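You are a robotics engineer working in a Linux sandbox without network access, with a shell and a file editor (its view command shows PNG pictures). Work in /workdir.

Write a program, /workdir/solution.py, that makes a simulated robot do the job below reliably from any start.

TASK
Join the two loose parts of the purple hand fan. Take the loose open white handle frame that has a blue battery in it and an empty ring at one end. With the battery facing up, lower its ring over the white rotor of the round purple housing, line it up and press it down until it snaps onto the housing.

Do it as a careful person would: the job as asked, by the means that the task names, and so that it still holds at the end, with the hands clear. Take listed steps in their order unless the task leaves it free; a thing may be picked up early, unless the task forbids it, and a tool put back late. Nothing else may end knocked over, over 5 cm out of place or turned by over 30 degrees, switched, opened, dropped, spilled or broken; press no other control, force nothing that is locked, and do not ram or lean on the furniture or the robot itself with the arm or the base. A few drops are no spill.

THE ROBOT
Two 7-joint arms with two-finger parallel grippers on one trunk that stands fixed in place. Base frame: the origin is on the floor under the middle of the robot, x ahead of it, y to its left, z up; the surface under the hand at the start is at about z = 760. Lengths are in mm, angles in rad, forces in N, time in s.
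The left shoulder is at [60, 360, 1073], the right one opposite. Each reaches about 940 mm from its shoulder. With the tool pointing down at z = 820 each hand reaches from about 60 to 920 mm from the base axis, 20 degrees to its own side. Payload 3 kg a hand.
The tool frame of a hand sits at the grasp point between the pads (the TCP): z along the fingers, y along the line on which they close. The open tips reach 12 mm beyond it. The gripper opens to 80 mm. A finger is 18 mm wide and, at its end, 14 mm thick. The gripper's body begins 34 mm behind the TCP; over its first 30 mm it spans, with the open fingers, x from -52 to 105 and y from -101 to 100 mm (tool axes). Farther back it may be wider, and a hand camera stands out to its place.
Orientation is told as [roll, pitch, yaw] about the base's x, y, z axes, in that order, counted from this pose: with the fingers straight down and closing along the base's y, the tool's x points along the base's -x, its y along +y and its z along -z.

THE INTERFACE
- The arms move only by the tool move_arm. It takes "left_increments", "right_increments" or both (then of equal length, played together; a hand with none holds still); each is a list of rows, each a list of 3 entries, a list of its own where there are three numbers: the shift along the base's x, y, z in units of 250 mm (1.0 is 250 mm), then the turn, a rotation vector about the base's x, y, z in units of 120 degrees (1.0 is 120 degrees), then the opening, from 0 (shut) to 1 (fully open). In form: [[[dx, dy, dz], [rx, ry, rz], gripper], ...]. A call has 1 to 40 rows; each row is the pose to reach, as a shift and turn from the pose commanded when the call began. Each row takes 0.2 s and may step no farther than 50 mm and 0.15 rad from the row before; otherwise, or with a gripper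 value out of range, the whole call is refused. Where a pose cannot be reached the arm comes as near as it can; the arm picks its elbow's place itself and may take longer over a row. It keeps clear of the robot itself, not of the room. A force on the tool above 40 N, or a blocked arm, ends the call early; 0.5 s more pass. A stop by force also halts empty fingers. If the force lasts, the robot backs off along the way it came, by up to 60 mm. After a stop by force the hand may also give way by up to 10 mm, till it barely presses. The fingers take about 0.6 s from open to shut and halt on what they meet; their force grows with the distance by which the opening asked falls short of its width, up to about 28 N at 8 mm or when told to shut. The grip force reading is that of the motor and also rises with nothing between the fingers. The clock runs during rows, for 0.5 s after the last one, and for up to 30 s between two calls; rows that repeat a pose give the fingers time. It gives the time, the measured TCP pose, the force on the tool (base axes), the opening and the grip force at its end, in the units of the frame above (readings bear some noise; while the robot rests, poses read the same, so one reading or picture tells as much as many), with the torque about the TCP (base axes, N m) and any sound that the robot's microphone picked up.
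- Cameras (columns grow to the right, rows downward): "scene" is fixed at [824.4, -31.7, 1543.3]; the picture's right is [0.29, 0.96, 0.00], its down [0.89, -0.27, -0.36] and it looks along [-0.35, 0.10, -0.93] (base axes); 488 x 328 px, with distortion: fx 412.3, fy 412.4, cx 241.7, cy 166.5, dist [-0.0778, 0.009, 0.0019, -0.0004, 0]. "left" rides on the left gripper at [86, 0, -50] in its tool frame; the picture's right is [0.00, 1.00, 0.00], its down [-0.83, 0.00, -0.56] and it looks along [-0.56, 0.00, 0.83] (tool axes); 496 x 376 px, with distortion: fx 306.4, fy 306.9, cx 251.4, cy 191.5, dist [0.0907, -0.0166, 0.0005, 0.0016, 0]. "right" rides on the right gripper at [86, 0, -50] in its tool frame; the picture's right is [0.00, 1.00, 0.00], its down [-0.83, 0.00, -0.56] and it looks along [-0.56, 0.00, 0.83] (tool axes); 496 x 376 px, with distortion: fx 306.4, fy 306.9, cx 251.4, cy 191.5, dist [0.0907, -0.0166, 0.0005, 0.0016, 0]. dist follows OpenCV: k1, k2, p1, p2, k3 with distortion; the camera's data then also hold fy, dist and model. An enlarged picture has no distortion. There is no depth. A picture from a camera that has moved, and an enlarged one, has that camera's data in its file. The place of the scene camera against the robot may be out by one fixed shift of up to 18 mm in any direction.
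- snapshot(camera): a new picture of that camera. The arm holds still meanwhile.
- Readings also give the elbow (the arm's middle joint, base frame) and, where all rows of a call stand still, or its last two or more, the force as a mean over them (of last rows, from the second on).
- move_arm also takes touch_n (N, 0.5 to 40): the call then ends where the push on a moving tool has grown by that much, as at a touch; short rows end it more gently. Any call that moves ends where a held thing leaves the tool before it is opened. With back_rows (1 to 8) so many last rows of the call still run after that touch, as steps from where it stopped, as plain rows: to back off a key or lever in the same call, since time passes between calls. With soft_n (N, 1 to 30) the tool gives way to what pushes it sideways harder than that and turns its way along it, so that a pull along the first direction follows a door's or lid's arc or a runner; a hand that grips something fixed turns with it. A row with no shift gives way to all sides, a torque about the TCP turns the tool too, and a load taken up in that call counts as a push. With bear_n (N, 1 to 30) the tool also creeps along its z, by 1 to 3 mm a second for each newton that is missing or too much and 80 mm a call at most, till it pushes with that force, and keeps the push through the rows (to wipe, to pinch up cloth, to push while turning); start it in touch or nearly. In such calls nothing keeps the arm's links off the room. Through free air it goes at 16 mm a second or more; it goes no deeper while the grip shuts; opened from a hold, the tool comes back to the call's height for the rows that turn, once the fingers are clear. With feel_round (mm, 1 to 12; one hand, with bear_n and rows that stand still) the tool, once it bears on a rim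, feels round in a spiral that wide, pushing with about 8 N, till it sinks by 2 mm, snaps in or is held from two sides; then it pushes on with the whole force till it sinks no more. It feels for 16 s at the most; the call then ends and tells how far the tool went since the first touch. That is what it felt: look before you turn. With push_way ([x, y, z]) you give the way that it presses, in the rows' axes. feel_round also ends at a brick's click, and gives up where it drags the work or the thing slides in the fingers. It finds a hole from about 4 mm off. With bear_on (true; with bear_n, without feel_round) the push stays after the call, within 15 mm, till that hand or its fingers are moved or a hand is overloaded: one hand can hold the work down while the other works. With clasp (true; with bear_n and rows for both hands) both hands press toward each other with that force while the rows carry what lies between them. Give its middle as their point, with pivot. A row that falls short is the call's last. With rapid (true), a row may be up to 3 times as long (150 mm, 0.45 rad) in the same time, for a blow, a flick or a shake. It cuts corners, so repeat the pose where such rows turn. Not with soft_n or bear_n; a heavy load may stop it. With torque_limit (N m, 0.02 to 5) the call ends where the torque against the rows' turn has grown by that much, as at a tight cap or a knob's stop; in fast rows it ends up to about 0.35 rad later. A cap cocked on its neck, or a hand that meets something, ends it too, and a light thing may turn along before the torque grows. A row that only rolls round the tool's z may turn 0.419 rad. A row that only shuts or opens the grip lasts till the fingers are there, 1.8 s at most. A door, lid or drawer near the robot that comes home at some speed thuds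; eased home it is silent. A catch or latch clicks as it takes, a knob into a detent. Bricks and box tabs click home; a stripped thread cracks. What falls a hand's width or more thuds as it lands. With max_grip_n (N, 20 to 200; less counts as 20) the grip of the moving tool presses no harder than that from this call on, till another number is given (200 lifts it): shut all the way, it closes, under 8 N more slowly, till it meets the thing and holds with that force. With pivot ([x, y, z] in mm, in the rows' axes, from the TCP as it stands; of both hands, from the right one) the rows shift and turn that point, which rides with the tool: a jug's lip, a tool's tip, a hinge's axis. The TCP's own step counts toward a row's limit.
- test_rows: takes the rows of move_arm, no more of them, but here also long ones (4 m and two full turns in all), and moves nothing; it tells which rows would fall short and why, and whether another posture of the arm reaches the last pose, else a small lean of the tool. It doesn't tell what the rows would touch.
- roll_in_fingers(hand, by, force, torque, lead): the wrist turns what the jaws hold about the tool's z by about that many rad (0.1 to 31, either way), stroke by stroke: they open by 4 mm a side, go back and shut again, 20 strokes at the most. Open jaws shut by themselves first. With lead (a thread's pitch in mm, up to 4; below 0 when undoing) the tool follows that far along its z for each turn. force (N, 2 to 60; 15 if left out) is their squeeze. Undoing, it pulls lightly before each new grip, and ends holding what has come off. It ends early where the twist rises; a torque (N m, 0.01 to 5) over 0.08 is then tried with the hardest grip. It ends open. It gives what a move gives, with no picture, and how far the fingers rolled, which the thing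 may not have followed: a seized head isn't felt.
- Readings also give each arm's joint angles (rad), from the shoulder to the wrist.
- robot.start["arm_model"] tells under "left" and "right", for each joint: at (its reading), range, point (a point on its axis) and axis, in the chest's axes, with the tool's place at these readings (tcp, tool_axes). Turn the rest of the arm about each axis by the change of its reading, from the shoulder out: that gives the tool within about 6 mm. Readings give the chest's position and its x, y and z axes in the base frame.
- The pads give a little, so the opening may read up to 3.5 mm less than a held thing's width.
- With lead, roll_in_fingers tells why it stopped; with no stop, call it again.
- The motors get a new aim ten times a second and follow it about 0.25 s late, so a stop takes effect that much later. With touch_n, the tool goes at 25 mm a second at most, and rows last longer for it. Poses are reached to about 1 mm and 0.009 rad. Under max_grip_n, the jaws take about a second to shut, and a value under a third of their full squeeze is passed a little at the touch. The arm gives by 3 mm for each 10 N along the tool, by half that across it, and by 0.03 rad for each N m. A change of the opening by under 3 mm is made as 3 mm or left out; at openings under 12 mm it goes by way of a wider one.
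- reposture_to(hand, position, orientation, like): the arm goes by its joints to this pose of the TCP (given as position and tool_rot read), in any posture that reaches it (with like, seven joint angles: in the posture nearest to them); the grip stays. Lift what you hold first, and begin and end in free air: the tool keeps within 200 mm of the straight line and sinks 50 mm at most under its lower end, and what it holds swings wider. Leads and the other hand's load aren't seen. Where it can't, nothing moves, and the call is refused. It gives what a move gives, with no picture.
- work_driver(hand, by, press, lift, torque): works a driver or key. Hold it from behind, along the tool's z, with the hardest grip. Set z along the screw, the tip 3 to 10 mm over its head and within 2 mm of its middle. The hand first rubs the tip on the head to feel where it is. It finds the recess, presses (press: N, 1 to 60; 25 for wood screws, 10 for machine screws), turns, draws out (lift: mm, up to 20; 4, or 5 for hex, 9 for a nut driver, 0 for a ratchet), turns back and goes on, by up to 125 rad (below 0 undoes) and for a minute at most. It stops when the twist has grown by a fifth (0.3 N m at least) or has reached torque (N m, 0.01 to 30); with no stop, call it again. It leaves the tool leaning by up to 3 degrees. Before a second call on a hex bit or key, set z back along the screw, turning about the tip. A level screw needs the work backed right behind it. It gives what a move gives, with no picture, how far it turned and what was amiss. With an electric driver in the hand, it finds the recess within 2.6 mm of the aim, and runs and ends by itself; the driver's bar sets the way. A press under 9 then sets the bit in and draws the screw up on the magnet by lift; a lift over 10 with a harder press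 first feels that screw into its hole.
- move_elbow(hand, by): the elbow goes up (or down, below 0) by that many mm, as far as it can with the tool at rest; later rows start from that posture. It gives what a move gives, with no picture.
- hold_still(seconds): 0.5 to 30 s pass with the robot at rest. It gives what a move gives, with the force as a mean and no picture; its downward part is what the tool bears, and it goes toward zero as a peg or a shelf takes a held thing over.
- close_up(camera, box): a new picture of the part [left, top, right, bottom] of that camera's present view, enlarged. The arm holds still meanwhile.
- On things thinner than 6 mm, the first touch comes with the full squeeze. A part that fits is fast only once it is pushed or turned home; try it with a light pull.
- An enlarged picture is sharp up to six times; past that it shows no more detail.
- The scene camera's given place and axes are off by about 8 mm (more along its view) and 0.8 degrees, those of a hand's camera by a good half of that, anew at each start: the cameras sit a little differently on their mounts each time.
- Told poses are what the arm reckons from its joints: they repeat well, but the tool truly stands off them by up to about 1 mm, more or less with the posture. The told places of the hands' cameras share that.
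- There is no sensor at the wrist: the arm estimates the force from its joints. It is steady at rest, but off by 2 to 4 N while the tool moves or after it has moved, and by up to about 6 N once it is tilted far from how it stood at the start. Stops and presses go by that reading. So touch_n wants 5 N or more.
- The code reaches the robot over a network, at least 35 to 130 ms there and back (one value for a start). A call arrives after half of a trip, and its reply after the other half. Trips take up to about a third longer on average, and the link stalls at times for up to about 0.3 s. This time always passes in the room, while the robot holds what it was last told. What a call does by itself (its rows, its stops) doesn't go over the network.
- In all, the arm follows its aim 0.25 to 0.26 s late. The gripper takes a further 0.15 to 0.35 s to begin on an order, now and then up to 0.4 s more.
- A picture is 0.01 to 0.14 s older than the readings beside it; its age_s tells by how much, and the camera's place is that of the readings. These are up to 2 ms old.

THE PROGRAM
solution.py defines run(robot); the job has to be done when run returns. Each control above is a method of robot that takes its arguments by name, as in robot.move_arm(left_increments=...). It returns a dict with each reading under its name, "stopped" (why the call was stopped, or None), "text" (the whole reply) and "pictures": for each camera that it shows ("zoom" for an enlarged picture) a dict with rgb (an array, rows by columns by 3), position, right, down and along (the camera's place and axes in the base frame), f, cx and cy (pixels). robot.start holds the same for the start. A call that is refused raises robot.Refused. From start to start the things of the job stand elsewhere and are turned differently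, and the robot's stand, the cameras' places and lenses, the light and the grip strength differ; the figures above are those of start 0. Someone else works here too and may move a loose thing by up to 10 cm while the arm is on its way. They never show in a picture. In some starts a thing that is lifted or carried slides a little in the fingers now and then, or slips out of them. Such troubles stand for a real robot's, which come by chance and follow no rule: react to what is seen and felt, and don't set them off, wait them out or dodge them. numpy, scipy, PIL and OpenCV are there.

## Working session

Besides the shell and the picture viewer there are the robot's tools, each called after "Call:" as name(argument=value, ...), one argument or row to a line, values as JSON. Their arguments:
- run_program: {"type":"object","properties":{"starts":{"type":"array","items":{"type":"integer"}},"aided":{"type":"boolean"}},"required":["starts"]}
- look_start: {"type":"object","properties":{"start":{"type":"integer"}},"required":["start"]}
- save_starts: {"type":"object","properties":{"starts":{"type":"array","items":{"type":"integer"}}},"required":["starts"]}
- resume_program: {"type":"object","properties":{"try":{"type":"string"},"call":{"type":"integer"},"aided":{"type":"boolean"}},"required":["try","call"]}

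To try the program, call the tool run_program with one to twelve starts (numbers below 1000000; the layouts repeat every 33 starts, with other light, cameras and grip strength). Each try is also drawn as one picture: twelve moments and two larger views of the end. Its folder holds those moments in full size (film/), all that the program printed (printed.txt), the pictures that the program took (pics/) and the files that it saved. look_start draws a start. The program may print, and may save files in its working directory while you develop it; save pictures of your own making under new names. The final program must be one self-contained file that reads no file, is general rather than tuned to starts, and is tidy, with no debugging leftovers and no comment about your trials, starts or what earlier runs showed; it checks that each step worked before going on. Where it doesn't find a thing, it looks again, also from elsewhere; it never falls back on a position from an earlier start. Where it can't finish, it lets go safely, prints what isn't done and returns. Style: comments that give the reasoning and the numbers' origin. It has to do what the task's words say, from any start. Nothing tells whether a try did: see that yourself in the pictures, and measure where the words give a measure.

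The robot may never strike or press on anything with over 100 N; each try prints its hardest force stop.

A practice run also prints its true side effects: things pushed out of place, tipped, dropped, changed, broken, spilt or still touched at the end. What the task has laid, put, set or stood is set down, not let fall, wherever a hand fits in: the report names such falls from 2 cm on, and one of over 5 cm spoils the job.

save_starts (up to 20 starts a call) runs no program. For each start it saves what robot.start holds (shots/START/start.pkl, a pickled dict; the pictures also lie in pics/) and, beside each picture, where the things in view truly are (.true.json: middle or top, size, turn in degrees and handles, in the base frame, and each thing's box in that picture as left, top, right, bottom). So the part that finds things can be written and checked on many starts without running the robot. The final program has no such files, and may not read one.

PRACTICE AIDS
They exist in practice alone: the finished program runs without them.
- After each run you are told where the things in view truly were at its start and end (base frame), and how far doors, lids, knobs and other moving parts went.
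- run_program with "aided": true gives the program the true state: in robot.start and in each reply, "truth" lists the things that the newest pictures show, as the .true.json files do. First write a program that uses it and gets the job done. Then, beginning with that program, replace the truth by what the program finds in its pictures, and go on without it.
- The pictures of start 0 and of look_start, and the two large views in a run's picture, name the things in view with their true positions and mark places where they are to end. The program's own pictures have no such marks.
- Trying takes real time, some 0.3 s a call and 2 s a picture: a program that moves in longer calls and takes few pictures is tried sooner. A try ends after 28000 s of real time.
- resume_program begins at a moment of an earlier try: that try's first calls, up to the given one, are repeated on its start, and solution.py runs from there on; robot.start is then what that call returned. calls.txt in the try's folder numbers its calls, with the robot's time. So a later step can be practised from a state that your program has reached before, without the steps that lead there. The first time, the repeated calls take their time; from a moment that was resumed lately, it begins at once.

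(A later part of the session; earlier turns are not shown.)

View /workdir/dev/end_052.png

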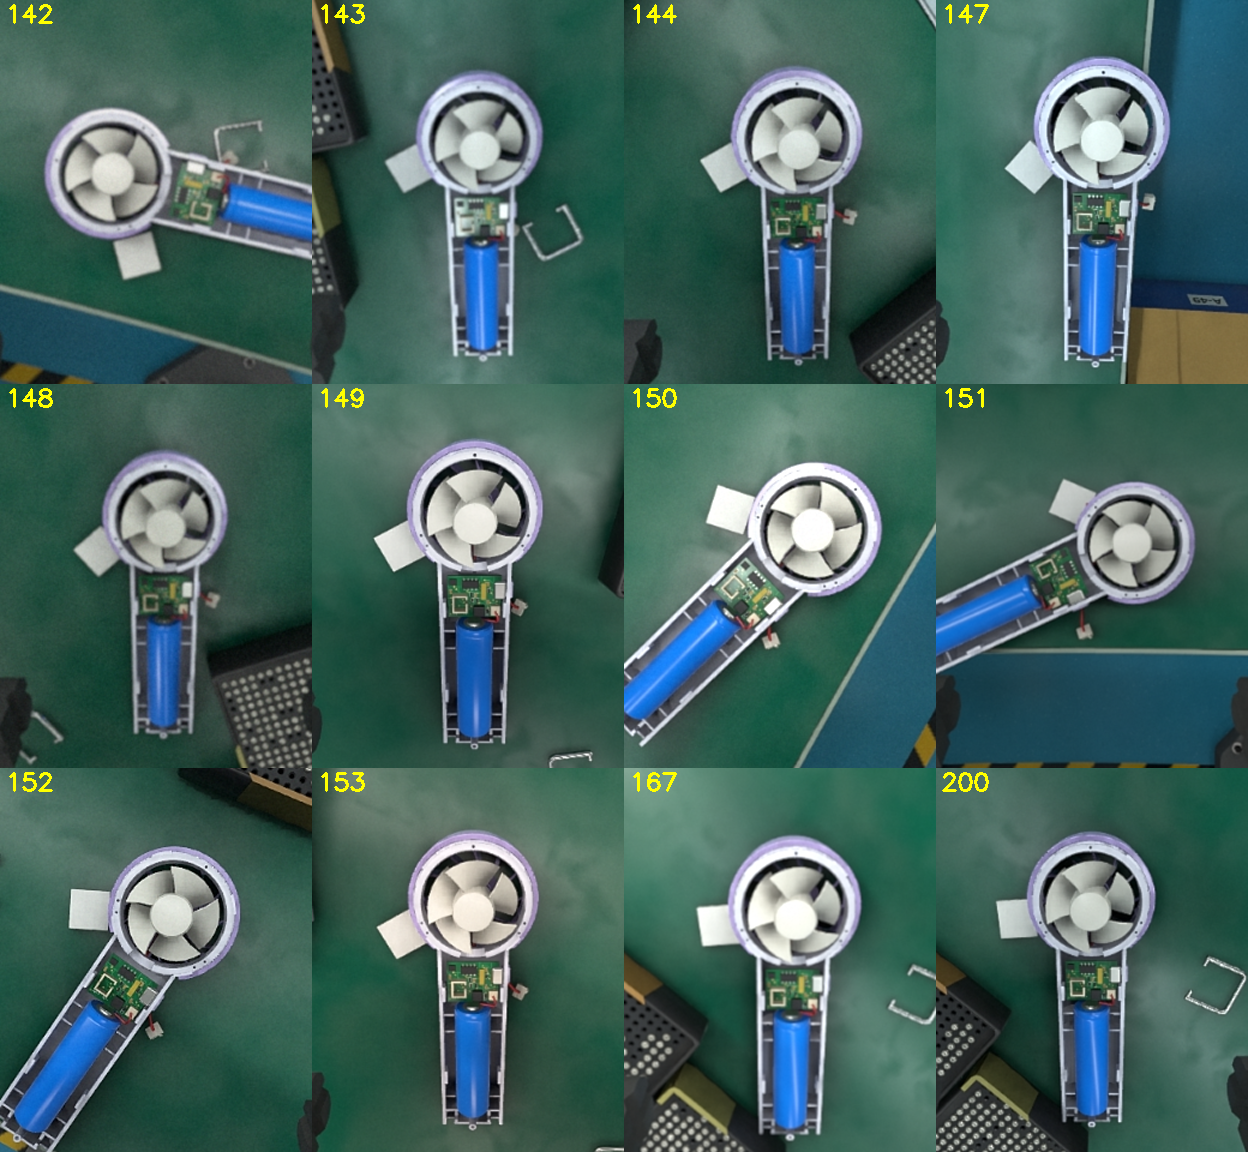

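Call:
run_program(
  starts=[154,155,156,190,191,159,160,161,162,196,164,211],
)

```text
start 154: the program ran to its end; ended at 103 s after 50 calls; force stops 0; side effects: none; picture: runs/053_start154/film.png
truly, at the start (base frame, mm): motor housing middle [791.0, -320.0, 773.0], turned 83.0 degrees; small screw middle [479.0, -450.0, 761.0], turned 16.0 degrees; small screw middle [486.0, -473.0, 761.0], turned 36.0 degrees; small screw middle [494.0, -477.0, 761.0], turned -109.0 degrees; square hanging loop middle [593.0, -262.0, 761.0], turned 159.0 degrees; small screw middle [490.0, -479.0, 761.0], turned -123.0 degrees; small screw middle [470.0, -480.0, 761.0], turned -159.0 degrees; small screw middle [495.0, -487.0, 761.0], turned 71.0 degrees; small screw middle [500.0, -487.0, 761.0], turned 28.0 degrees; small screw middle [488.0, -488.0, 761.0], turned 50.0 degrees; small screw middle [482.0, -486.0, 761.0], turned -118.0 degrees; small screw middle [517.0, -492.0, 761.0], turned -94.0 degrees; small screw middle [502.0, -494.0, 761.0], turned 142.0 degrees; small screw middle [509.0, -493.0, 761.0], turned -67.0 degrees; small screw middle [491.0, -494.0, 761.0], turned -23.0 degrees; small screw middle [469.0, -494.0, 761.0], turned 36.0 degrees
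truly, at the end (base frame, mm): motor housing middle [794.0, -321.0, 776.0], turned 85.0 degrees; driver bit middle [503.0, -595.0, 778.0], turned to 0.0 degrees (shut 0.0, open 360.0); small screw middle [521.0, -524.0, 761.0], turned -149.0 degrees; small screw middle [521.0, -517.0, 761.0], turned 141.0 degrees; small screw middle [526.0, -507.0, 761.0], turned -124.0 degrees; small screw middle [519.0, -503.0, 761.0], turned 91.0 degrees; screw tray middle [634.0, -443.0, 773.0], turned -129.0 degrees; electric screwdriver middle [405.0, -546.0, 778.0], turned -116.0 degrees; screw tray middle [709.0, -396.0, 773.0], turned -131.0 degrees; air speed tester middle [456.0, -821.0, 778.0], turned -135.0 degrees; fan rotor middle [796.0, -321.0, 796.0], turned to 0.7 degrees (shut 0.0, open 360.0); square hanging loop middle [593.0, -262.0, 761.0], turned 159.0 degrees; cooling plate middle [806.0, -359.0, 762.0], turned 21.0 degrees; rear shell middle [772.0, 516.0, 663.0], turned 135.0 degrees; rear shell middle [748.0, 563.0, 663.0], turned -45.0 degrees; cooling plate lead middle [805.0, -349.0, 767.0]
truly, parts that move: fan rotor turns from 0 (shut) to 360 (open) degrees: 0 at the start, 0 to 0 on the way, -0 at the end; fan rotor turns from 0 (shut) to 360 (open) degrees: -0 at the start, -0 to -0 on the way, -0 at the end; fan button slides from 0 (shut) to 1 (open) mm: -0 at the start, -0 to -0 on the way, -0 at the end; fan rotor turns from 0 (shut) to 360 (open) degrees: 0 at the start, 0 to 0.7 on the way, 0.7 at the end; driver bit turns from 0 (shut) to 360 (open) degrees: 0 at the start, 0 to 0 on the way, 0 at the end
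The frame is snapped onto the housing.

start 155: the program ran to its end; ended at 165 s after 98 calls; force stops 0; side effects: plug was pushed out of place; picture: runs/053_start155/film.png
truly, at the start (base frame, mm): motor housing middle [705.0, -83.0, 773.0], turned 151.0 degrees; square hanging loop middle [593.0, -262.0, 761.0], turned 159.0 degrees; fan rotor middle [705.0, -83.0, 793.0], turned to 0.0 degrees (shut 0.0, open 360.0); motor lead middle [718.0, -44.0, 775.0]; cooling plate middle [751.0, -81.0, 762.0], turned 85.0 degrees; motor plug middle [711.0, -22.0, 763.0], turned 139.0 degrees; screw tray middle [634.0, -443.0, 773.0], turned -129.0 degrees; screw tray middle [709.0, -396.0, 773.0], turned -131.0 degrees; round hanging loop middle [800.0, -147.0, 769.0], turned -115.0 degrees; fan button middle [755.0, -44.0, 768.0], slid to -0.0 (shut 0.0, open 1.0); battery cell middle [733.0, 3.0, 772.0], turned -135.0 degrees; handle frame middle [757.0, -22.0, 771.0], turned -135.0 degrees; long carton flap middle [664.0, 336.0, 648.0], turned to 215.6 degrees (shut 0.0, open 180.0); handle frame middle [879.0, -185.0, 781.0], turned -115.0 degrees; outer carton flap middle [672.0, 333.0, 622.0], turned to 213.6 degrees (shut 0.0, open 180.0); rear shell middle [879.0, -185.0, 793.0], turned -115.0 degrees
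truly, at the end (base frame, mm): motor housing middle [708.0, -79.0, 776.0], turned 152.0 degrees; driver bit middle [504.0, -595.0, 778.0], turned to 0.0 degrees (shut 0.0, open 360.0); small screw middle [521.0, -524.0, 761.0], turned -149.0 degrees; small screw middle [521.0, -517.0, 761.0], turned 141.0 degrees; small screw middle [526.0, -507.0, 761.0], turned -124.0 degrees; small screw middle [519.0, -503.0, 761.0], turned 91.0 degrees; screw tray middle [634.0, -443.0, 773.0], turned -129.0 degrees; electric screwdriver middle [405.0, -546.0, 778.0], turned -116.0 degrees; screw tray middle [709.0, -396.0, 773.0], turned -131.0 degrees; air speed tester middle [457.0, -821.0, 778.0], turned -135.0 degrees; rear shell middle [698.0, 587.0, 663.0], turned 135.0 degrees; rear shell middle [676.0, 635.0, 663.0], turned -45.0 degrees; square hanging loop middle [593.0, -262.0, 761.0], turned 159.0 degrees; rear shell middle [772.0, 516.0, 663.0], turned 135.0 degrees; rear shell middle [748.0, 563.0, 663.0], turned -45.0 degrees; rear shell middle [822.0, 493.0, 663.0], turned -44.0 degrees
truly, parts that move: fan rotor turns from 0 (shut) to 360 (open) degrees: 0 at the start, 0 to 1.4 on the way, 1.4 at the end; fan button slides from 0 (shut) to 1 (open) mm: -0 at the start, -0 to -0 on the way, -0 at the end; long carton flap turns from 0 (shut) to 180 (open) degrees: 215.6 at the start, 215.6 to 215.6 on the way, 215.6 at the end; outer carton flap turns from 0 (shut) to 180 (open) degrees: 213.6 at the start, 213.6 to 213.6 on the way, 213.6 at the end; fan rotor turns from 0 (shut) to 360 (open) degrees: 0 at the start, 0 to 0 on the way, 0 at the end; fan rotor turns from 0 (shut) to 360 (open) degrees: -0 at the start, -0 to -0 on the way, -0 at the end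; driver bit turns from 0 (shut) to 360 (open) degrees: 0 at the start, 0 to 0 on the way, 0 at the end
Trouble: the right arm was stopped: stopped in row 8 (right hand): the held thing left the tool; the commanded pose is now the measured one.
Trouble: the right arm was stopped: stopped in row 5 (right hand): the held thing left the tool; the commanded pose is now the measured one.
The frame is snapped onto the housing.

start 156: the program ran to its end; ended at 138 s after 64 calls; force stops 0; side effects: none; picture: runs/053_start156/film.png
truly, at the start (base frame, mm): motor housing middle [805.0, -283.0, 773.0], turned -124.0 degrees; square hanging loop middle [664.0, -262.0, 761.0], turned 159.0 degrees; small screw middle [550.0, -450.0, 761.0], turned 16.0 degrees; small screw middle [557.0, -473.0, 761.0], turned 36.0 degrees; small screw middle [565.0, -477.0, 761.0], turned -109.0 degrees; small screw middle [560.0, -479.0, 761.0], turned -123.0 degrees; small screw middle [541.0, -480.0, 761.0], turned -159.0 degrees; motor plug middle [745.0, -271.0, 763.0], turned -136.0 degrees; small screw middle [553.0, -486.0, 761.0], turned -118.0 degrees; small screw middle [566.0, -487.0, 761.0], turned 71.0 degrees; small screw middle [559.0, -488.0, 761.0], turned 50.0 degrees; small screw middle [571.0, -487.0, 761.0], turned 28.0 degrees; small screw middle [540.0, -494.0, 761.0], turned 36.0 degrees; small screw middle [562.0, -494.0, 761.0], turned -23.0 degrees; small screw middle [573.0, -494.0, 761.0], turned 142.0 degrees; motor lead middle [767.0, -266.0, 775.0]
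truly, at the end (base frame, mm): motor housing middle [805.0, -283.0, 776.0], turned -125.0 degrees; driver lever middle [484.0, -550.0, 802.0], turned to -0.0 degrees (shut 0.0, open 7.0); driver bit middle [574.0, -595.0, 778.0], turned to 0.0 degrees (shut 0.0, open 360.0); small screw middle [567.0, -507.0, 761.0], turned -166.0 degrees; electric screwdriver middle [475.0, -546.0, 778.0], turned -116.0 degrees; small screw middle [574.0, -499.0, 761.0], turned -6.0 degrees; small screw middle [561.0, -501.0, 761.0], turned -26.0 degrees; small screw middle [550.0, -507.0, 761.0], turned -162.0 degrees; small screw middle [563.0, -498.0, 761.0], turned 150.0 degrees; small screw middle [579.0, -493.0, 761.0], turned -67.0 degrees; small screw middle [573.0, -494.0, 761.0], turned 142.0 degrees; small screw middle [562.0, -494.0, 761.0], turned -23.0 degrees; small screw middle [553.0, -497.0, 761.0], turned 115.0 degrees; small screw middle [571.0, -487.0, 761.0], turned 28.0 degrees; small screw middle [559.0, -488.0, 761.0], turned 50.0 degrees; small screw middle [540.0, -494.0, 761.0], turned 36.0 degrees
truly, parts that move: fan rotor turns from 0 (shut) to 360 (open) degrees: 0 at the start, 0 to 0 on the way, 0 at the end; fan rotor turns from 0 (shut) to 360 (open) degrees: -0 at the start, -0 to -0 on the way, -0 at the end; fan button slides from 0 (shut) to 1 (open) mm: -0 at the start, -0 to -0 on the way, -0 at the end; fan rotor turns from 0 (shut) to 360 (open) degrees: 0 at the start, -0.2 to 0 on the way, -0.1 at the end; long carton flap turns from 0 (shut) to 180 (open) degrees: 215.6 at the start, 215.6 to 215.6 on the way, 215.6 at the end; driver lever turns from 0 (shut) to 7 (open) degrees: -0 at the start, -0 to -0 on the way, -0 at the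 end; driver bit turns from 0 (shut) to 360 (open) degrees: 0 at the start, 0 to 0 on the way, 0 at the end
The frame is snapped onto the housing.

start 190: the program ran to its end; ended at 127 s after 63 calls; force stops 0; side effects: none; picture: runs/053_start190/film.png
truly, at the start (base frame, mm): motor housing middle [844.0, -304.0, 773.0], turned -38.0 degrees; battery cell middle [733.0, 3.0, 772.0], turned -135.0 degrees; driver lever middle [413.0, -550.0, 802.0], turned to -0.0 degrees (shut 0.0, open 7.0); handle frame middle [757.0, -22.0, 771.0], turned -135.0 degrees; square hanging loop middle [593.0, -262.0, 761.0], turned 159.0 degrees; electric screwdriver middle [405.0, -546.0, 778.0], turned -116.0 degrees; fan button middle [755.0, -44.0, 768.0], slid to -0.0 (shut 0.0, open 1.0); screw tray middle [634.0, -443.0, 773.0], turned -129.0 degrees; driver bit middle [504.0, -595.0, 778.0], turned to 0.0 degrees (shut 0.0, open 360.0); long carton flap middle [664.0, 336.0, 648.0], turned to 215.6 degrees (shut 0.0, open 180.0); screw tray middle [709.0, -396.0, 773.0], turned -131.0 degrees; outer carton flap middle [672.0, 333.0, 622.0], turned to 213.6 degrees (shut 0.0, open 180.0); rear shell middle [263.0, -650.0, 793.0], turned -131.0 degrees; round hanging loop middle [800.0, -147.0, 769.0], turned -115.0 degrees
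truly, at the end (base frame, mm): motor housing middle [866.0, -295.0, 776.0], turned -15.0 degrees; driver bit middle [504.0, -595.0, 778.0], turned to 0.0 degrees (shut 0.0, open 360.0); small screw middle [521.0, -524.0, 761.0], turned -149.0 degrees; small screw middle [526.0, -507.0, 761.0], turned -124.0 degrees; driver lever middle [413.0, -550.0, 802.0], turned to -0.0 degrees (shut 0.0, open 7.0); screw tray middle [634.0, -443.0, 773.0], turned -129.0 degrees; electric screwdriver middle [405.0, -546.0, 778.0], turned -116.0 degrees; screw tray middle [709.0, -396.0, 773.0], turned -131.0 degrees; air speed tester middle [457.0, -821.0, 778.0], turned -135.0 degrees; rear shell middle [263.0, -650.0, 793.0], turned -131.0 degrees; square hanging loop middle [593.0, -262.0, 761.0], turned 159.0 degrees; hand fan middle [303.0, -685.0, 776.0], turned -131.0 degrees; rear shell middle [772.0, 516.0, 663.0], turned 135.0 degrees; battery cell middle [845.0, -380.0, 777.0], turned -14.0 degrees; handle frame middle [854.0, -346.0, 781.0], turned -14.0 degrees; handle frame middle [263.0, -650.0, 781.0], turned -131.0 degrees
truly, parts that move: driver lever turns from 0 (shut) to 7 (open) degrees: -0 at the start, -0 to -0 on the way, -0 at the end; fan button slides from 0 (shut) to 1 (open) mm: -0 at the start, -0 to -0 on the way, -0 at the end; driver bit turns from 0 (shut) to 360 (open) degrees: 0 at the start, 0 to 0 on the way, 0 at the end; long carton flap turns from 0 (shut) to 180 (open) degrees: 215.6 at the start, 215.6 to 215.6 on the way, 215.6 at the end; outer carton flap turns from 0 (shut) to 180 (open) degrees: 213.6 at the start, 213.6 to 213.6 on the way, 213.6 at the end; fan rotor turns from 0 (shut) to 360 (open) degrees: 0 at the start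, 0 to 0 on the way, -0 at the end; fan rotor turns from 0 (shut) to 360 (open) degrees: -0 at the start, -0 to -0 on the way, -0 at the end; fan rotor turns from 0 (shut) to 360 (open) degrees: -0 at the start, -0 to -0 on the way, 0 at the end
The frame is snapped onto the housing.

start 191: the program ran to its end; ended at 188 s after 86 calls; force stops 0; side effects: none; picture: runs/053_start191/film.png
truly, at the start (base frame, mm): motor housing middle [851.0, -253.0, 773.0], turned 82.0 degrees; small screw middle [514.0, -414.0, 761.0], turned 16.0 degrees; small screw middle [521.0, -438.0, 761.0], turned 36.0 degrees; small screw middle [529.0, -442.0, 761.0], turned -109.0 degrees; small screw middle [525.0, -444.0, 761.0], turned -123.0 degrees; small screw middle [505.0, -445.0, 761.0], turned -159.0 degrees; small screw middle [530.0, -451.0, 761.0], turned 71.0 degrees; small screw middle [518.0, -451.0, 761.0], turned -118.0 degrees; small screw middle [523.0, -453.0, 761.0], turned 50.0 degrees; small screw middle [527.0, -458.0, 761.0], turned -23.0 degrees; small screw middle [537.0, -458.0, 761.0], turned 142.0 degrees; small screw middle [504.0, -459.0, 761.0], turned 36.0 degrees; small screw middle [518.0, -462.0, 761.0], turned 115.0 degrees; small screw middle [527.0, -463.0, 761.0], turned 150.0 degrees; small screw middle [538.0, -464.0, 761.0], turned -6.0 degrees; small screw middle [525.0, -466.0, 761.0], turned -26.0 degrees
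truly, at the end (base frame, mm): motor housing middle [849.0, -258.0, 776.0], turned 100.0 degrees; driver bit middle [539.0, -559.0, 778.0], turned to 0.0 degrees (shut 0.0, open 360.0); driver lever middle [448.0, -515.0, 802.0], turned to -0.0 degrees (shut 0.0, open 7.0); small screw middle [556.0, -489.0, 761.0], turned -149.0 degrees; small screw middle [556.0, -482.0, 761.0], turned 141.0 degrees; small screw middle [561.0, -472.0, 761.0], turned -124.0 degrees; small screw middle [554.0, -468.0, 761.0], turned 91.0 degrees; small screw middle [545.0, -469.0, 761.0], turned 81.0 degrees; small screw middle [538.0, -464.0, 761.0], turned -6.0 degrees; small screw middle [552.0, -456.0, 761.0], turned -94.0 degrees; small screw middle [544.0, -457.0, 761.0], turned -67.0 degrees; electric screwdriver middle [440.0, -510.0, 778.0], turned -116.0 degrees; screw tray middle [670.0, -408.0, 773.0], turned -129.0 degrees; air speed tester middle [492.0, -786.0, 778.0], turned -135.0 degrees; fan rotor middle [336.0, -648.0, 796.0], turned to -0.0 degrees (shut 0.0, open 360.0); vane wheel middle [560.0, -800.0, 783.0], turned to 0.0 degrees (shut 0.0, open 360.0)
truly, parts that move: fan rotor turns from 0 (shut) to 360 (open) degrees: 0 at the start, 0 to 0 on the way, 0 at the end; fan rotor turns from 0 (shut) to 360 (open) degrees: -0 at the start, -0 to -0 on the way, -0 at the end; fan button slides from 0 (shut) to 1 (open) mm: -0 at the start, -0 to -0 on the way, -0 at the end; long carton flap turns from 0 (shut) to 180 (open) degrees: 215.6 at the start, 215.6 to 215.6 on the way, 215.6 at the end; fan rotor turns from 0 (shut) to 360 (open) degrees: 0 at the start, -3.3 to 0.1 on the way, -0 at the end; driver bit turns from 0 (shut) to 360 (open) degrees: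 0 at the start, 0 to 0 on the way, 0 at the end; driver lever turns from 0 (shut) to 7 (open) degrees: -0 at the start, -0 to -0 on the way, -0 at the end; fan rotor turns from 0 (shut) to 360 (open) degrees: -0 at the start, -0 to 0.2 on the way, 0.2 at the end
The frame is snapped onto the housing.

start 159: the program ran to its end; ended at 116 s after 54 calls; force stops 0; side effects: none; picture: runs/053_start159/film.png
truly, at the start (base frame, mm): motor housing middle [716.0, -221.0, 773.0], turned -128.0 degrees; driver lever middle [484.0, -479.0, 802.0], turned to -0.0 degrees (shut 0.0, open 7.0); small screw middle [565.0, -407.0, 761.0], turned -109.0 degrees; small screw middle [557.0, -402.0, 761.0], turned 36.0 degrees; small screw middle [560.0, -408.0, 761.0], turned -123.0 degrees; small screw middle [566.0, -416.0, 761.0], turned 71.0 degrees; small screw middle [550.0, -379.0, 761.0], turned 16.0 degrees; small screw middle [559.0, -417.0, 761.0], turned 50.0 degrees; small screw middle [573.0, -423.0, 761.0], turned 142.0 degrees; small screw middle [587.0, -421.0, 761.0], turned -94.0 degrees; small screw middle [553.0, -415.0, 761.0], turned -118.0 degrees; small screw middle [562.0, -423.0, 761.0], turned -23.0 degrees; small screw middle [574.0, -428.0, 761.0], turned -6.0 degrees; small screw middle [563.0, -427.0, 761.0], turned 150.0 degrees; small screw middle [541.0, -409.0, 761.0], turned -159.0 degrees; small screw middle [553.0, -427.0, 761.0], turned 115.0 degrees
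truly, at the end (base frame, mm): motor housing middle [717.0, -222.0, 776.0], turned -130.0 degrees; driver bit middle [574.0, -524.0, 778.0], turned to 0.0 degrees (shut 0.0, open 360.0); driver lever middle [484.0, -479.0, 802.0], turned to -0.0 degrees (shut 0.0, open 7.0); electric screwdriver middle [475.0, -475.0, 778.0], turned -116.0 degrees; small screw middle [591.0, -453.0, 761.0], turned -149.0 degrees; small screw middle [591.0, -447.0, 761.0], turned 141.0 degrees; small screw middle [567.0, -436.0, 761.0], turned -166.0 degrees; small screw middle [597.0, -437.0, 761.0], turned -124.0 degrees; small screw middle [559.0, -437.0, 761.0], turned 126.0 degrees; small screw middle [550.0, -436.0, 761.0], turned -162.0 degrees; small screw middle [581.0, -433.0, 761.0], turned 81.0 degrees; small screw middle [590.0, -432.0, 761.0], turned 91.0 degrees; small screw middle [561.0, -430.0, 761.0], turned -26.0 degrees; small screw middle [574.0, -428.0, 761.0], turned -6.0 degrees; small screw middle [563.0, -427.0, 761.0], turned 150.0 degrees; small screw middle [553.0, -427.0, 761.0], turned 115.0 degrees
truly, parts that move: driver lever turns from 0 (shut) to 7 (open) degrees: -0 at the start, -0 to -0 on the way, -0 at the end; fan rotor turns from 0 (shut) to 360 (open) degrees: 0 at the start, 0 to 0.3 on the way, 0.3 at the end; fan rotor turns from 0 (shut) to 360 (open) degrees: 0 at the start, 0 to 0 on the way, 0 at the end; fan button slides from 0 (shut) to 1 (open) mm: -0 at the start, -0 to -0 on the way, -0 at the end; fan rotor turns from 0 (shut) to 360 (open) degrees: -0 at the start, -0 to -0 on the way, -0 at the end; driver bit turns from 0 (shut) to 360 (open) degrees: 0 at the start, 0 to 0 on the way, 0 at the end
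The frame is snapped onto the housing.

start 160: the program ran to its end; ended at 129 s after 62 calls; force stops 0; side effects: none; picture: runs/053_start160/film.png
truly, at the start (base frame, mm): motor housing middle [714.0, -181.0, 773.0], turned 145.0 degrees; direction slide middle [428.0, -522.0, 799.0], slid to 0.0 (shut 0.0, open 6.0); square hanging loop middle [664.0, -262.0, 761.0], turned 159.0 degrees; driver lever middle [484.0, -550.0, 802.0], turned to -0.0 degrees (shut 0.0, open 7.0); electric screwdriver middle [475.0, -546.0, 778.0], turned -116.0 degrees; fan rotor middle [714.0, -181.0, 793.0], turned to 0.0 degrees (shut 0.0, open 360.0); screw tray middle [705.0, -443.0, 773.0], turned -129.0 degrees; battery cell middle [803.0, 3.0, 772.0], turned -135.0 degrees; driver bit middle [574.0, -595.0, 778.0], turned to 0.0 degrees (shut 0.0, open 360.0); handle frame middle [828.0, -22.0, 771.0], turned -135.0 degrees; motor lead middle [731.0, -144.0, 775.0]; screw tray middle [780.0, -396.0, 773.0], turned -131.0 degrees; cooling plate middle [760.0, -184.0, 762.0], turned 79.0 degrees; motor plug middle [726.0, -121.0, 763.0], turned 133.0 degrees; long carton flap middle [734.0, 336.0, 648.0], turned to 215.6 degrees (shut 0.0, open 180.0)
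truly, at the end (base frame, mm): motor housing middle [714.0, -181.0, 776.0], turned 144.0 degrees; driver lever middle [484.0, -550.0, 802.0], turned to -0.0 degrees (shut 0.0, open 7.0); driver bit middle [574.0, -595.0, 778.0], turned to 0.0 degrees (shut 0.0, open 360.0); small screw middle [567.0, -507.0, 761.0], turned -166.0 degrees; electric screwdriver middle [475.0, -546.0, 778.0], turned -116.0 degrees; small screw middle [559.0, -507.0, 761.0], turned 126.0 degrees; small screw middle [581.0, -504.0, 761.0], turned 81.0 degrees; small screw middle [550.0, -507.0, 761.0], turned -162.0 degrees; small screw middle [561.0, -501.0, 761.0], turned -26.0 degrees; small screw middle [574.0, -499.0, 761.0], turned -6.0 degrees; small screw middle [563.0, -498.0, 761.0], turned 150.0 degrees; small screw middle [573.0, -494.0, 761.0], turned 142.0 degrees; small screw middle [562.0, -494.0, 761.0], turned -23.0 degrees; small screw middle [553.0, -497.0, 761.0], turned 115.0 degrees; small screw middle [571.0, -487.0, 761.0], turned 28.0 degrees; small screw middle [559.0, -488.0, 761.0], turned 50.0 degrees
truly, parts that move: direction slide slides from 0 (shut) to 6 (open) mm: 0 at the start, 0 to 0 on the way, 0 at the end; driver lever turns from 0 (shut) to 7 (open) degrees: -0 at the start, -0 to -0 on the way, -0 at the end; fan rotor turns from 0 (shut) to 360 (open) degrees: 0 at the start, 0 to 0 on the way, 0 at the end; driver bit turns from 0 (shut) to 360 (open) degrees: 0 at the start, 0 to 0 on the way, 0 at the end; long carton flap turns from 0 (shut) to 180 (open) degrees: 215.6 at the start, 215.6 to 215.6 on the way, 215.6 at the end; fan rotor turns from 0 (shut) to 360 (open) degrees: 0 at the start, -0.1 to 0 on the way, -0.1 at the end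; fan rotor turns from 0 (shut) to 360 (open) degrees: -0 at the start, -0 to -0 on the way, -0 at the end; fan button slides from 0 (shut) to 1 (open) mm: -0 at the start, -0 to -0 on the way, -0 at the end
The frame is snapped onto the housing.

start 161: the program ran to its end; ended at 139 s after 67 calls; force stops 0; side effects: none; picture: runs/053_start161/film.png
truly, at the start (base frame, mm): motor housing middle [644.0, -134.0, 773.0], turned 166.0 degrees; square hanging loop middle [593.0, -262.0, 761.0], turned 159.0 degrees; fan rotor middle [644.0, -134.0, 793.0], turned to 0.0 degrees (shut 0.0, open 360.0); motor lead middle [646.0, -93.0, 775.0]; screw tray middle [634.0, -443.0, 773.0], turned -129.0 degrees; cooling plate middle [687.0, -121.0, 762.0], turned 100.0 degrees; screw tray middle [709.0, -396.0, 773.0], turned -131.0 degrees; motor plug middle [633.0, -74.0, 763.0], turned 154.0 degrees; battery cell middle [733.0, 3.0, 772.0], turned -135.0 degrees; round hanging loop middle [800.0, -147.0, 769.0], turned -115.0 degrees; handle frame middle [757.0, -22.0, 771.0], turned -135.0 degrees; fan button middle [755.0, -44.0, 768.0], slid to -0.0 (shut 0.0, open 1.0); handle frame middle [879.0, -185.0, 781.0], turned -115.0 degrees; rear shell middle [879.0, -185.0, 793.0], turned -115.0 degrees; long carton flap middle [664.0, 336.0, 648.0], turned to 215.6 degrees (shut 0.0, open 180.0); fan rotor middle [924.0, -206.0, 796.0], turned to -0.0 degrees (shut 0.0, open 360.0)
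truly, at the end (base frame, mm): motor housing middle [643.0, -126.0, 776.0], turned 148.0 degrees; driver bit middle [504.0, -595.0, 778.0], turned to 0.0 degrees (shut 0.0, open 360.0); small screw middle [521.0, -524.0, 761.0], turned -149.0 degrees; small screw middle [521.0, -517.0, 761.0], turned 141.0 degrees; small screw middle [526.0, -507.0, 761.0], turned -124.0 degrees; small screw middle [519.0, -503.0, 761.0], turned 91.0 degrees; screw tray middle [634.0, -443.0, 773.0], turned -129.0 degrees; electric screwdriver middle [405.0, -546.0, 778.0], turned -116.0 degrees; screw tray middle [709.0, -396.0, 773.0], turned -131.0 degrees; air speed tester middle [457.0, -821.0, 778.0], turned -135.0 degrees; square hanging loop middle [593.0, -262.0, 761.0], turned 159.0 degrees; long carton flap middle [664.0, 336.0, 648.0], turned to 215.6 degrees (shut 0.0, open 180.0)
truly, parts that move: fan rotor turns from 0 (shut) to 360 (open) degrees: 0 at the start, 0 to 0 on the way, 0 at the end; fan button slides from 0 (shut) to 1 (open) mm: -0 at the start, -0 to -0 on the way, -0 at the end; long carton flap turns from 0 (shut) to 180 (open) degrees: 215.6 at the start, 215.6 to 215.6 on the way, 215.6 at the end; fan rotor turns from 0 (shut) to 360 (open) degrees: -0 at the start, -0 to -0 on the way, -0 at the end; fan rotor turns from 0 (shut) to 360 (open) degrees: 0 at the start, 0 to 0 on the way, 0 at the end; fan rotor turns from 0 (shut) to 360 (open) degrees: 0 at the start, 0 to 0 on the way, 0 at the end; fan rotor turns from 0 (shut) to 360 (open) degrees: 0.1 at the start, 0.1 to 0.2 on the way, 0.2 at the end; fan rotor turns from 0 (shut) to 360 (open) degrees: -0 at the start, -0 to -0 on the way, -0 at the end
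The frame is snapped onto the housing.

start 162: the program ran to its end; ended at 227 s after 108 calls; force stops 0; side effects: none; picture: runs/053_start162/film.png
truly, at the start (base frame, mm): motor housing middle [766.0, -110.0, 773.0], turned -56.0 degrees; small screw middle [585.0, -414.0, 761.0], turned 16.0 degrees; square hanging loop middle [699.0, -226.0, 761.0], turned 159.0 degrees; small screw middle [592.0, -438.0, 761.0], turned 36.0 degrees; small screw middle [600.0, -442.0, 761.0], turned -109.0 degrees; small screw middle [596.0, -444.0, 761.0], turned -123.0 degrees; small screw middle [576.0, -445.0, 761.0], turned -159.0 degrees; small screw middle [601.0, -451.0, 761.0], turned 71.0 degrees; small screw middle [606.0, -452.0, 761.0], turned 28.0 degrees; small screw middle [588.0, -451.0, 761.0], turned -118.0 degrees; small screw middle [594.0, -453.0, 761.0], turned 50.0 degrees; small screw middle [623.0, -456.0, 761.0], turned -94.0 degrees; small screw middle [608.0, -458.0, 761.0], turned 142.0 degrees; small screw middle [615.0, -457.0, 761.0], turned -67.0 degrees; small screw middle [597.0, -458.0, 761.0], turned -23.0 degrees; small screw middle [575.0, -459.0, 761.0], turned 36.0 degrees
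truly, at the end (base frame, mm): motor housing middle [766.0, -111.0, 776.0], turned -56.0 degrees; driver lever middle [519.0, -515.0, 802.0], turned to -0.0 degrees (shut 0.0, open 7.0); driver bit middle [609.0, -559.0, 778.0], turned to 0.0 degrees (shut 0.0, open 360.0); electric screwdriver middle [511.0, -510.0, 778.0], turned -116.0 degrees; small screw middle [586.0, -471.0, 761.0], turned -162.0 degrees; small screw middle [595.0, -472.0, 761.0], turned 126.0 degrees; small screw middle [603.0, -471.0, 761.0], turned -166.0 degrees; small screw middle [596.0, -466.0, 761.0], turned -26.0 degrees; small screw middle [589.0, -462.0, 761.0], turned 115.0 degrees; small screw middle [598.0, -463.0, 761.0], turned 150.0 degrees; small screw middle [575.0, -459.0, 761.0], turned 36.0 degrees; small screw middle [609.0, -464.0, 761.0], turned -6.0 degrees; small screw middle [597.0, -458.0, 761.0], turned -23.0 degrees; small screw middle [608.0, -458.0, 761.0], turned 142.0 degrees; small screw middle [588.0, -451.0, 761.0], turned -118.0 degrees; small screw middle [594.0, -453.0, 761.0], turned 50.0 degrees
truly, parts that move: fan rotor turns from 0 (shut) to 360 (open) degrees: 0 at the start, 0 to 0 on the way, 0 at the end; fan button slides from 0 (shut) to 1 (open) mm: -0 at the start, -0 to -0 on the way, -0 at the end; fan rotor turns from 0 (shut) to 360 (open) degrees: -0 at the start, -0 to -0 on the way, -0 at the end; fan rotor turns from 0 (shut) to 360 (open) degrees: 0 at the start, 0 to 0.1 on the way, 0.1 at the end; long carton flap turns from 0 (shut) to 180 (open) degrees: 215.6 at the start, 215.6 to 215.6 on the way, 215.6 at the end; outer carton flap turns from 0 (shut) to 180 (open) degrees: 213.6 at the start, 213.6 to 213.6 on the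 way, 213.6 at the end; driver lever turns from 0 (shut) to 7 (open) degrees: -0 at the start, -0 to -0 on the way, -0 at the end; direction slide slides from 0 (shut) to 6 (open) mm: 0 at the start, 0 to 0 on the way, 0 at the end
Trouble: the right arm was stopped: stopped in row 9 (right hand): the held thing left the tool; the commanded pose is now the measured one.
The frame is snapped onto the housing.

start 196: the program ran to its end; ended at 144 s after 63 calls; force stops 0; side effects: none; picture: runs/053_start196/film.png
truly, at the start (base frame, mm): motor housing middle [580.0, -165.0, 773.0], turned 59.0 degrees; small screw middle [505.0, -445.0, 761.0], turned -159.0 degrees; fan rotor middle [580.0, -165.0, 793.0], turned to 0.0 degrees (shut 0.0, open 360.0); battery cell middle [768.0, 38.0, 772.0], turned -135.0 degrees; small screw middle [518.0, -451.0, 761.0], turned -118.0 degrees; small screw middle [523.0, -453.0, 761.0], turned 50.0 degrees; small screw middle [504.0, -459.0, 761.0], turned 36.0 degrees; cooling plate middle [579.0, -211.0, 762.0], turned -7.0 degrees; small screw middle [527.0, -458.0, 761.0], turned -23.0 degrees; small screw middle [518.0, -462.0, 761.0], turned 115.0 degrees; small screw middle [527.0, -463.0, 761.0], turned 150.0 degrees; driver lever middle [448.0, -514.0, 802.0], turned to -0.0 degrees (shut 0.0, open 7.0); small screw middle [526.0, -466.0, 761.0], turned -26.0 degrees; small screw middle [538.0, -464.0, 761.0], turned -6.0 degrees; small screw middle [515.0, -471.0, 761.0], turned -162.0 degrees; small screw middle [524.0, -472.0, 761.0], turned 126.0 degrees
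truly, at the end (base frame, mm): motor housing middle [580.0, -164.0, 776.0], turned 55.0 degrees; driver bit middle [539.0, -559.0, 778.0], turned to 0.0 degrees (shut 0.0, open 360.0); small screw middle [556.0, -489.0, 761.0], turned -149.0 degrees; small screw middle [556.0, -482.0, 761.0], turned 141.0 degrees; small screw middle [562.0, -472.0, 761.0], turned -124.0 degrees; small screw middle [554.0, -468.0, 761.0], turned 91.0 degrees; small screw middle [545.0, -469.0, 761.0], turned 81.0 degrees; small screw middle [532.0, -471.0, 761.0], turned -166.0 degrees; small screw middle [538.0, -464.0, 761.0], turned -6.0 degrees; small screw middle [552.0, -456.0, 761.0], turned -94.0 degrees; small screw middle [544.0, -457.0, 761.0], turned -67.0 degrees; small screw middle [537.0, -458.0, 761.0], turned 142.0 degrees; small screw middle [536.0, -452.0, 761.0], turned 28.0 degrees; electric screwdriver middle [440.0, -510.0, 778.0], turned -116.0 degrees; screw tray middle [670.0, -408.0, 773.0], turned -129.0 degrees; air speed tester middle [492.0, -786.0, 778.0], turned -135.0 degrees
truly, parts that move: fan rotor turns from 0 (shut) to 360 (open) degrees: 0 at the start, 0 to 1.1 on the way, 1.1 at the end; driver lever turns from 0 (shut) to 7 (open) degrees: -0 at the start, -0 to -0 on the way, -0 at the end; fan button slides from 0 (shut) to 1 (open) mm: -0 at the start, -0 to -0 on the way, -0 at the end; fan rotor turns from 0 (shut) to 360 (open) degrees: 0 at the start, 0 to 0 on the way, 0 at the end; fan rotor turns from 0 (shut) to 360 (open) degrees: -0 at the start, -0 to -0 on the way, -0 at the end; long carton flap turns from 0 (shut) to 180 (open) degrees: 215.6 at the start, 215.6 to 215.6 on the way, 215.6 at the end; direction slide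 slides from 0 (shut) to 6 (open) mm: 0 at the start, 0 to 0 on the way, 0 at the end; outer carton flap turns from 0 (shut) to 180 (open) degrees: 213.6 at the start, 213.6 to 213.6 on the way, 213.6 at the end
The frame is snapped onto the housing.

start 164: the program ran to its end; ended at 82 s after 49 calls; force stops 0; side effects: none; picture: runs/053_start164/film.png
truly, at the start (base frame, mm): motor housing middle [494.0, 279.0, 773.0], turned -18.0 degrees; battery cell middle [466.0, 520.0, 772.0], turned -90.0 degrees; handle frame middle [501.0, 520.0, 771.0], turned -90.0 degrees; round hanging loop middle [620.0, 461.0, 769.0], turned -70.0 degrees; motor lead middle [489.0, 238.0, 775.0]; motor plug middle [500.0, 218.0, 763.0], turned -30.0 degrees; fan rotor middle [494.0, 279.0, 793.0], turned to 0.0 degrees (shut 0.0, open 360.0); direction slide middle [572.0, -117.0, 799.0], slid to 0.0 (shut 0.0, open 6.0); rear shell middle [702.0, 491.0, 793.0], turned -70.0 degrees; handle frame middle [702.0, 491.0, 781.0], turned -70.0 degrees; square hanging loop middle [555.0, 234.0, 761.0], turned -156.0 degrees; driver lever middle [631.0, -97.0, 802.0], turned to -0.0 degrees (shut 0.0, open 7.0); cooling plate lead middle [463.0, 271.0, 766.0]; cooling plate middle [449.0, 269.0, 762.0], turned -84.0 degrees; electric screwdriver middle [622.0, -100.0, 778.0], turned -71.0 degrees; fan rotor middle [749.0, 508.0, 796.0], turned to -0.0 degrees (shut 0.0, open 360.0)
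truly, at the end (base frame, mm): motor housing middle [494.0, 278.0, 776.0], turned -17.0 degrees; rear shell middle [599.0, -548.0, 779.0], turned -92.0 degrees; fan rotor middle [636.0, -470.0, 796.0], turned to 0.0 degrees (shut 0.0, open 360.0); packed fan box middle [575.0, -655.0, 799.0], turned -90.0 degrees; motor lead middle [602.0, -473.0, 787.0]; motor plug middle [593.0, -465.0, 784.0], turned -88.0 degrees; battery cell middle [551.0, -473.0, 777.0], turned -88.0 degrees; handle frame middle [586.0, -472.0, 781.0], turned -88.0 degrees; rear shell middle [702.0, 491.0, 793.0], turned -70.0 degrees; open hand fan middle [638.0, -470.0, 776.0], turned -88.0 degrees; round hanging loop middle [620.0, 461.0, 769.0], turned -70.0 degrees; handle frame middle [702.0, 491.0, 781.0], turned -70.0 degrees; rear shell middle [586.0, -367.0, 793.0], turned -93.0 degrees; fan rotor middle [749.0, 508.0, 796.0], turned to -0.0 degrees (shut 0.0, open 360.0); fan button middle [599.0, -385.0, 780.0], slid to -0.0 (shut 0.0, open 1.0); fan rotor middle [636.0, -370.0, 796.0], turned to -0.0 degrees (shut 0.0, open 360.0)
truly, parts that move: fan rotor turns from 0 (shut) to 360 (open) degrees: 0 at the start, 0 to 0 on the way, 0 at the end; direction slide slides from 0 (shut) to 6 (open) mm: 0 at the start, 0 to 0 on the way, 0 at the end; driver lever turns from 0 (shut) to 7 (open) degrees: -0 at the start, -0 to -0 on the way, -0 at the end; fan rotor turns from 0 (shut) to 360 (open) degrees: -0 at the start, -0 to -0 on the way, -0 at the end; fan rotor turns from 0 (shut) to 360 (open) degrees: 0 at the start, -0.5 to 0 on the way, -0.5 at the end; fan button slides from 0 (shut) to 1 (open) mm: -0 at the start, -0 to -0 on the way, -0 at the end; fan rotor turns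 from 0 (shut) to 360 (open) degrees: -0.5 at the start, -0.5 to -0.5 on the way, -0.5 at the end; fan rotor turns from 0 (shut) to 360 (open) degrees: 0 at the start, 0 to 0 on the way, 0 at the end
The frame is snapped onto the housing.

start 211: the program ran to its end; ended at 223 s after 108 calls; force stops 0; side effects: none; picture: runs/053_start211/film.png
truly, at the start (base frame, mm): motor housing middle [846.0, -306.0, 773.0], turned 34.0 degrees; battery cell middle [768.0, 38.0, 772.0], turned -135.0 degrees; handle frame middle [793.0, 14.0, 771.0], turned -135.0 degrees; square hanging loop middle [629.0, -226.0, 761.0], turned 159.0 degrees; fan button middle [790.0, -9.0, 768.0], slid to -0.0 (shut 0.0, open 1.0); driver lever middle [448.0, -515.0, 802.0], turned to -0.0 degrees (shut 0.0, open 7.0); screw tray middle [670.0, -408.0, 773.0], turned -129.0 degrees; electric screwdriver middle [440.0, -510.0, 778.0], turned -116.0 degrees; screw tray middle [745.0, -360.0, 773.0], turned -131.0 degrees; driver bit middle [539.0, -559.0, 778.0], turned to 0.0 degrees (shut 0.0, open 360.0); long carton flap middle [699.0, 371.0, 648.0], turned to 215.6 degrees (shut 0.0, open 180.0); round hanging loop middle [835.0, -112.0, 769.0], turned -115.0 degrees; fan rotor middle [846.0, -306.0, 793.0], turned to 0.0 degrees (shut 0.0, open 360.0); outer carton flap middle [707.0, 368.0, 622.0], turned to 213.6 degrees (shut 0.0, open 180.0); cooling plate middle [827.0, -347.0, 762.0], turned -32.0 degrees
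truly, at the end (base frame, mm): motor housing middle [845.0, -318.0, 776.0], turned 28.0 degrees; driver bit middle [539.0, -559.0, 778.0], turned to 0.0 degrees (shut 0.0, open 360.0); driver lever middle [448.0, -515.0, 802.0], turned to -0.0 degrees (shut 0.0, open 7.0); small screw middle [556.0, -489.0, 761.0], turned -149.0 degrees; small screw middle [556.0, -482.0, 761.0], turned 141.0 degrees; small screw middle [561.0, -472.0, 761.0], turned -124.0 degrees; small screw middle [554.0, -468.0, 761.0], turned 91.0 degrees; small screw middle [545.0, -469.0, 761.0], turned 81.0 degrees; small screw middle [538.0, -464.0, 761.0], turned -6.0 degrees; small screw middle [552.0, -456.0, 761.0], turned -94.0 degrees; small screw middle [544.0, -457.0, 761.0], turned -67.0 degrees; electric screwdriver middle [440.0, -510.0, 778.0], turned -116.0 degrees; screw tray middle [670.0, -408.0, 773.0], turned -129.0 degrees; air speed tester middle [492.0, -786.0, 778.0], turned -135.0 degrees; vane wheel middle [560.0, -800.0, 783.0], turned to 0.0 degrees (shut 0.0, open 360.0); rear shell middle [299.0, -615.0, 793.0], turned -131.0 degrees
truly, parts that move: fan button slides from 0 (shut) to 1 (open) mm: -0 at the start, -0 to -0 on the way, -0 at the end; driver lever turns from 0 (shut) to 7 (open) degrees: -0 at the start, -0 to -0 on the way, -0 at the end; driver bit turns from 0 (shut) to 360 (open) degrees: 0 at the start, 0 to 0 on the way, 0 at the end; long carton flap turns from 0 (shut) to 180 (open) degrees: 215.6 at the start, 215.6 to 215.6 on the way, 215.6 at the end; fan rotor turns from 0 (shut) to 360 (open) degrees: 0 at the start, -0.2 to 0.4 on the way, 0.3 at the end; outer carton flap turns from 0 (shut) to 180 (open) degrees: 213.6 at the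 start, 213.6 to 213.6 on the way, 213.6 at the end; fan rotor turns from 0 (shut) to 360 (open) degrees: 0 at the start, 0 to 0 on the way, 0 at the end; fan rotor turns from 0 (shut) to 360 (open) degrees: -0 at the start, -0 to -0 on the way, -0 at the end
Trouble: there is no room or reach to set the frame on the housing.
The frame is snapped onto the housing.
```

```bash
cd /workdir; cut -c1-170 runs/053_start155/calls.txt; ls runs/053_start155/pics | grep png | tr '\n' ' '
```

```text
1 3.4 s move_arm
2 7.1 s move_arm
3 7.2 s snapshot
4 8.6 s move_arm
5 8.8 s snapshot
6 10.0 s move_arm
7 10.2 s snapshot
8 12.6 s move_arm
9 12.7 s close_up
10 18.6 s move_arm
11 18.7 s close_up
12 26.9 s move_arm
13 27.0 s snapshot
14 28.7 s move_arm
15 29.7 s move_arm
16 31.6 s move_arm
17 33.6 s move_arm
18 35.9 s move_arm
19 37.6 s move_arm
20 40.1 s move_arm
21 40.3 s snapshot
22 41.5 s move_arm
23 41.6 s snapshot
24 43.1 s move_arm
25 43.2 s snapshot
26 45.0 s move_arm
27 45.1 s snapshot
28 50.0 s move_arm
29 50.1 s snapshot
30 51.5 s move_arm
31 51.7 s snapshot
32 52.9 s move_arm
33 53.0 s snapshot
34 55.5 s move_arm
35 55.7 s close_up
36 60.2 s move_arm
37 60.3 s close_up
38 69.2 s move_arm
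39 69.4 s snapshot
40 71.0 s move_arm
41 72.1 s move_arm
42 74.0 s move_arm
43 75.0 s move_arm
44 77.1 s move_arm
45 79.0 s move_arm
46 80.4 s move_arm
47 82.5 s move_arm
48 82.7 s snapshot
49 83.9 s move_arm
50 84.0 s snapshot
51 85.4 s move_arm
52 85.5 s snapshot
53 87.6 s move_arm
54 87.7 s snapshot
55 92.3 s move_arm
56 92.4 s snapshot
57 93.7 s move_arm
58 93.8 s snapshot
59 95.2 s move_arm
60 95.3 s snapshot
61 97.7 s move_arm
62 97.8 s close_up
63 102.4 s move_arm
64 102.5 s close_up
65 108.5 s move_arm
66 108.6 s snapshot
67 110.6 s move_arm
68 111.6 s move_arm
69 113.5 s move_arm
70 115.5 s move_arm
71 119.1 s move_arm
72 119.2 s snapshot
73 120.3 s move_arm
74 120.4 s snapshot
75 121.7 s move_arm
76 123.5 s move_arm
77 124.8 s move_arm
78 125.8 s move_arm
79 127.7 s move_arm
80 127.8 s snapshot
81 129.3 s move_arm
82 133.2 s move_arm
83 133.3 s snapshot
84 134.5 s move_arm
85 138.3 s move_arm
86 138.5 s snapshot
87 141.4 s move_arm
88 143.2 s move_arm
89 145.9 s move_arm
90 146.0 s snapshot
91 148.9 s move_arm
92 150.4 s move_arm
93 154.4 s move_arm
94 156.0 s move_arm
95 158.7 s move_arm
96 158.8 s snapshot
97 163.9 s move_arm
98 165.3 s move_arm
000_left.png 000_right.png 000_scene.png 004_right.png 006_right.png 008_right.png 011_zoom.png 014_zoom.png 017_right.png 027_right.png 029_right.png 031_right.png 033_right.png 036_right.png 038_right.png 040_right.png 043_zoom.png 045_zoom.png 048_right.png 059_right.png 061_right.png 063_right.png 066_right.png 069_right.png 071_right.png 073_right.png 076_zoom.png 078_zoom.png 081_right.png 088_right.png 090_right.png 097_right.png 101_right.png 105_right.png 110_right.png 117_right.png 
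```

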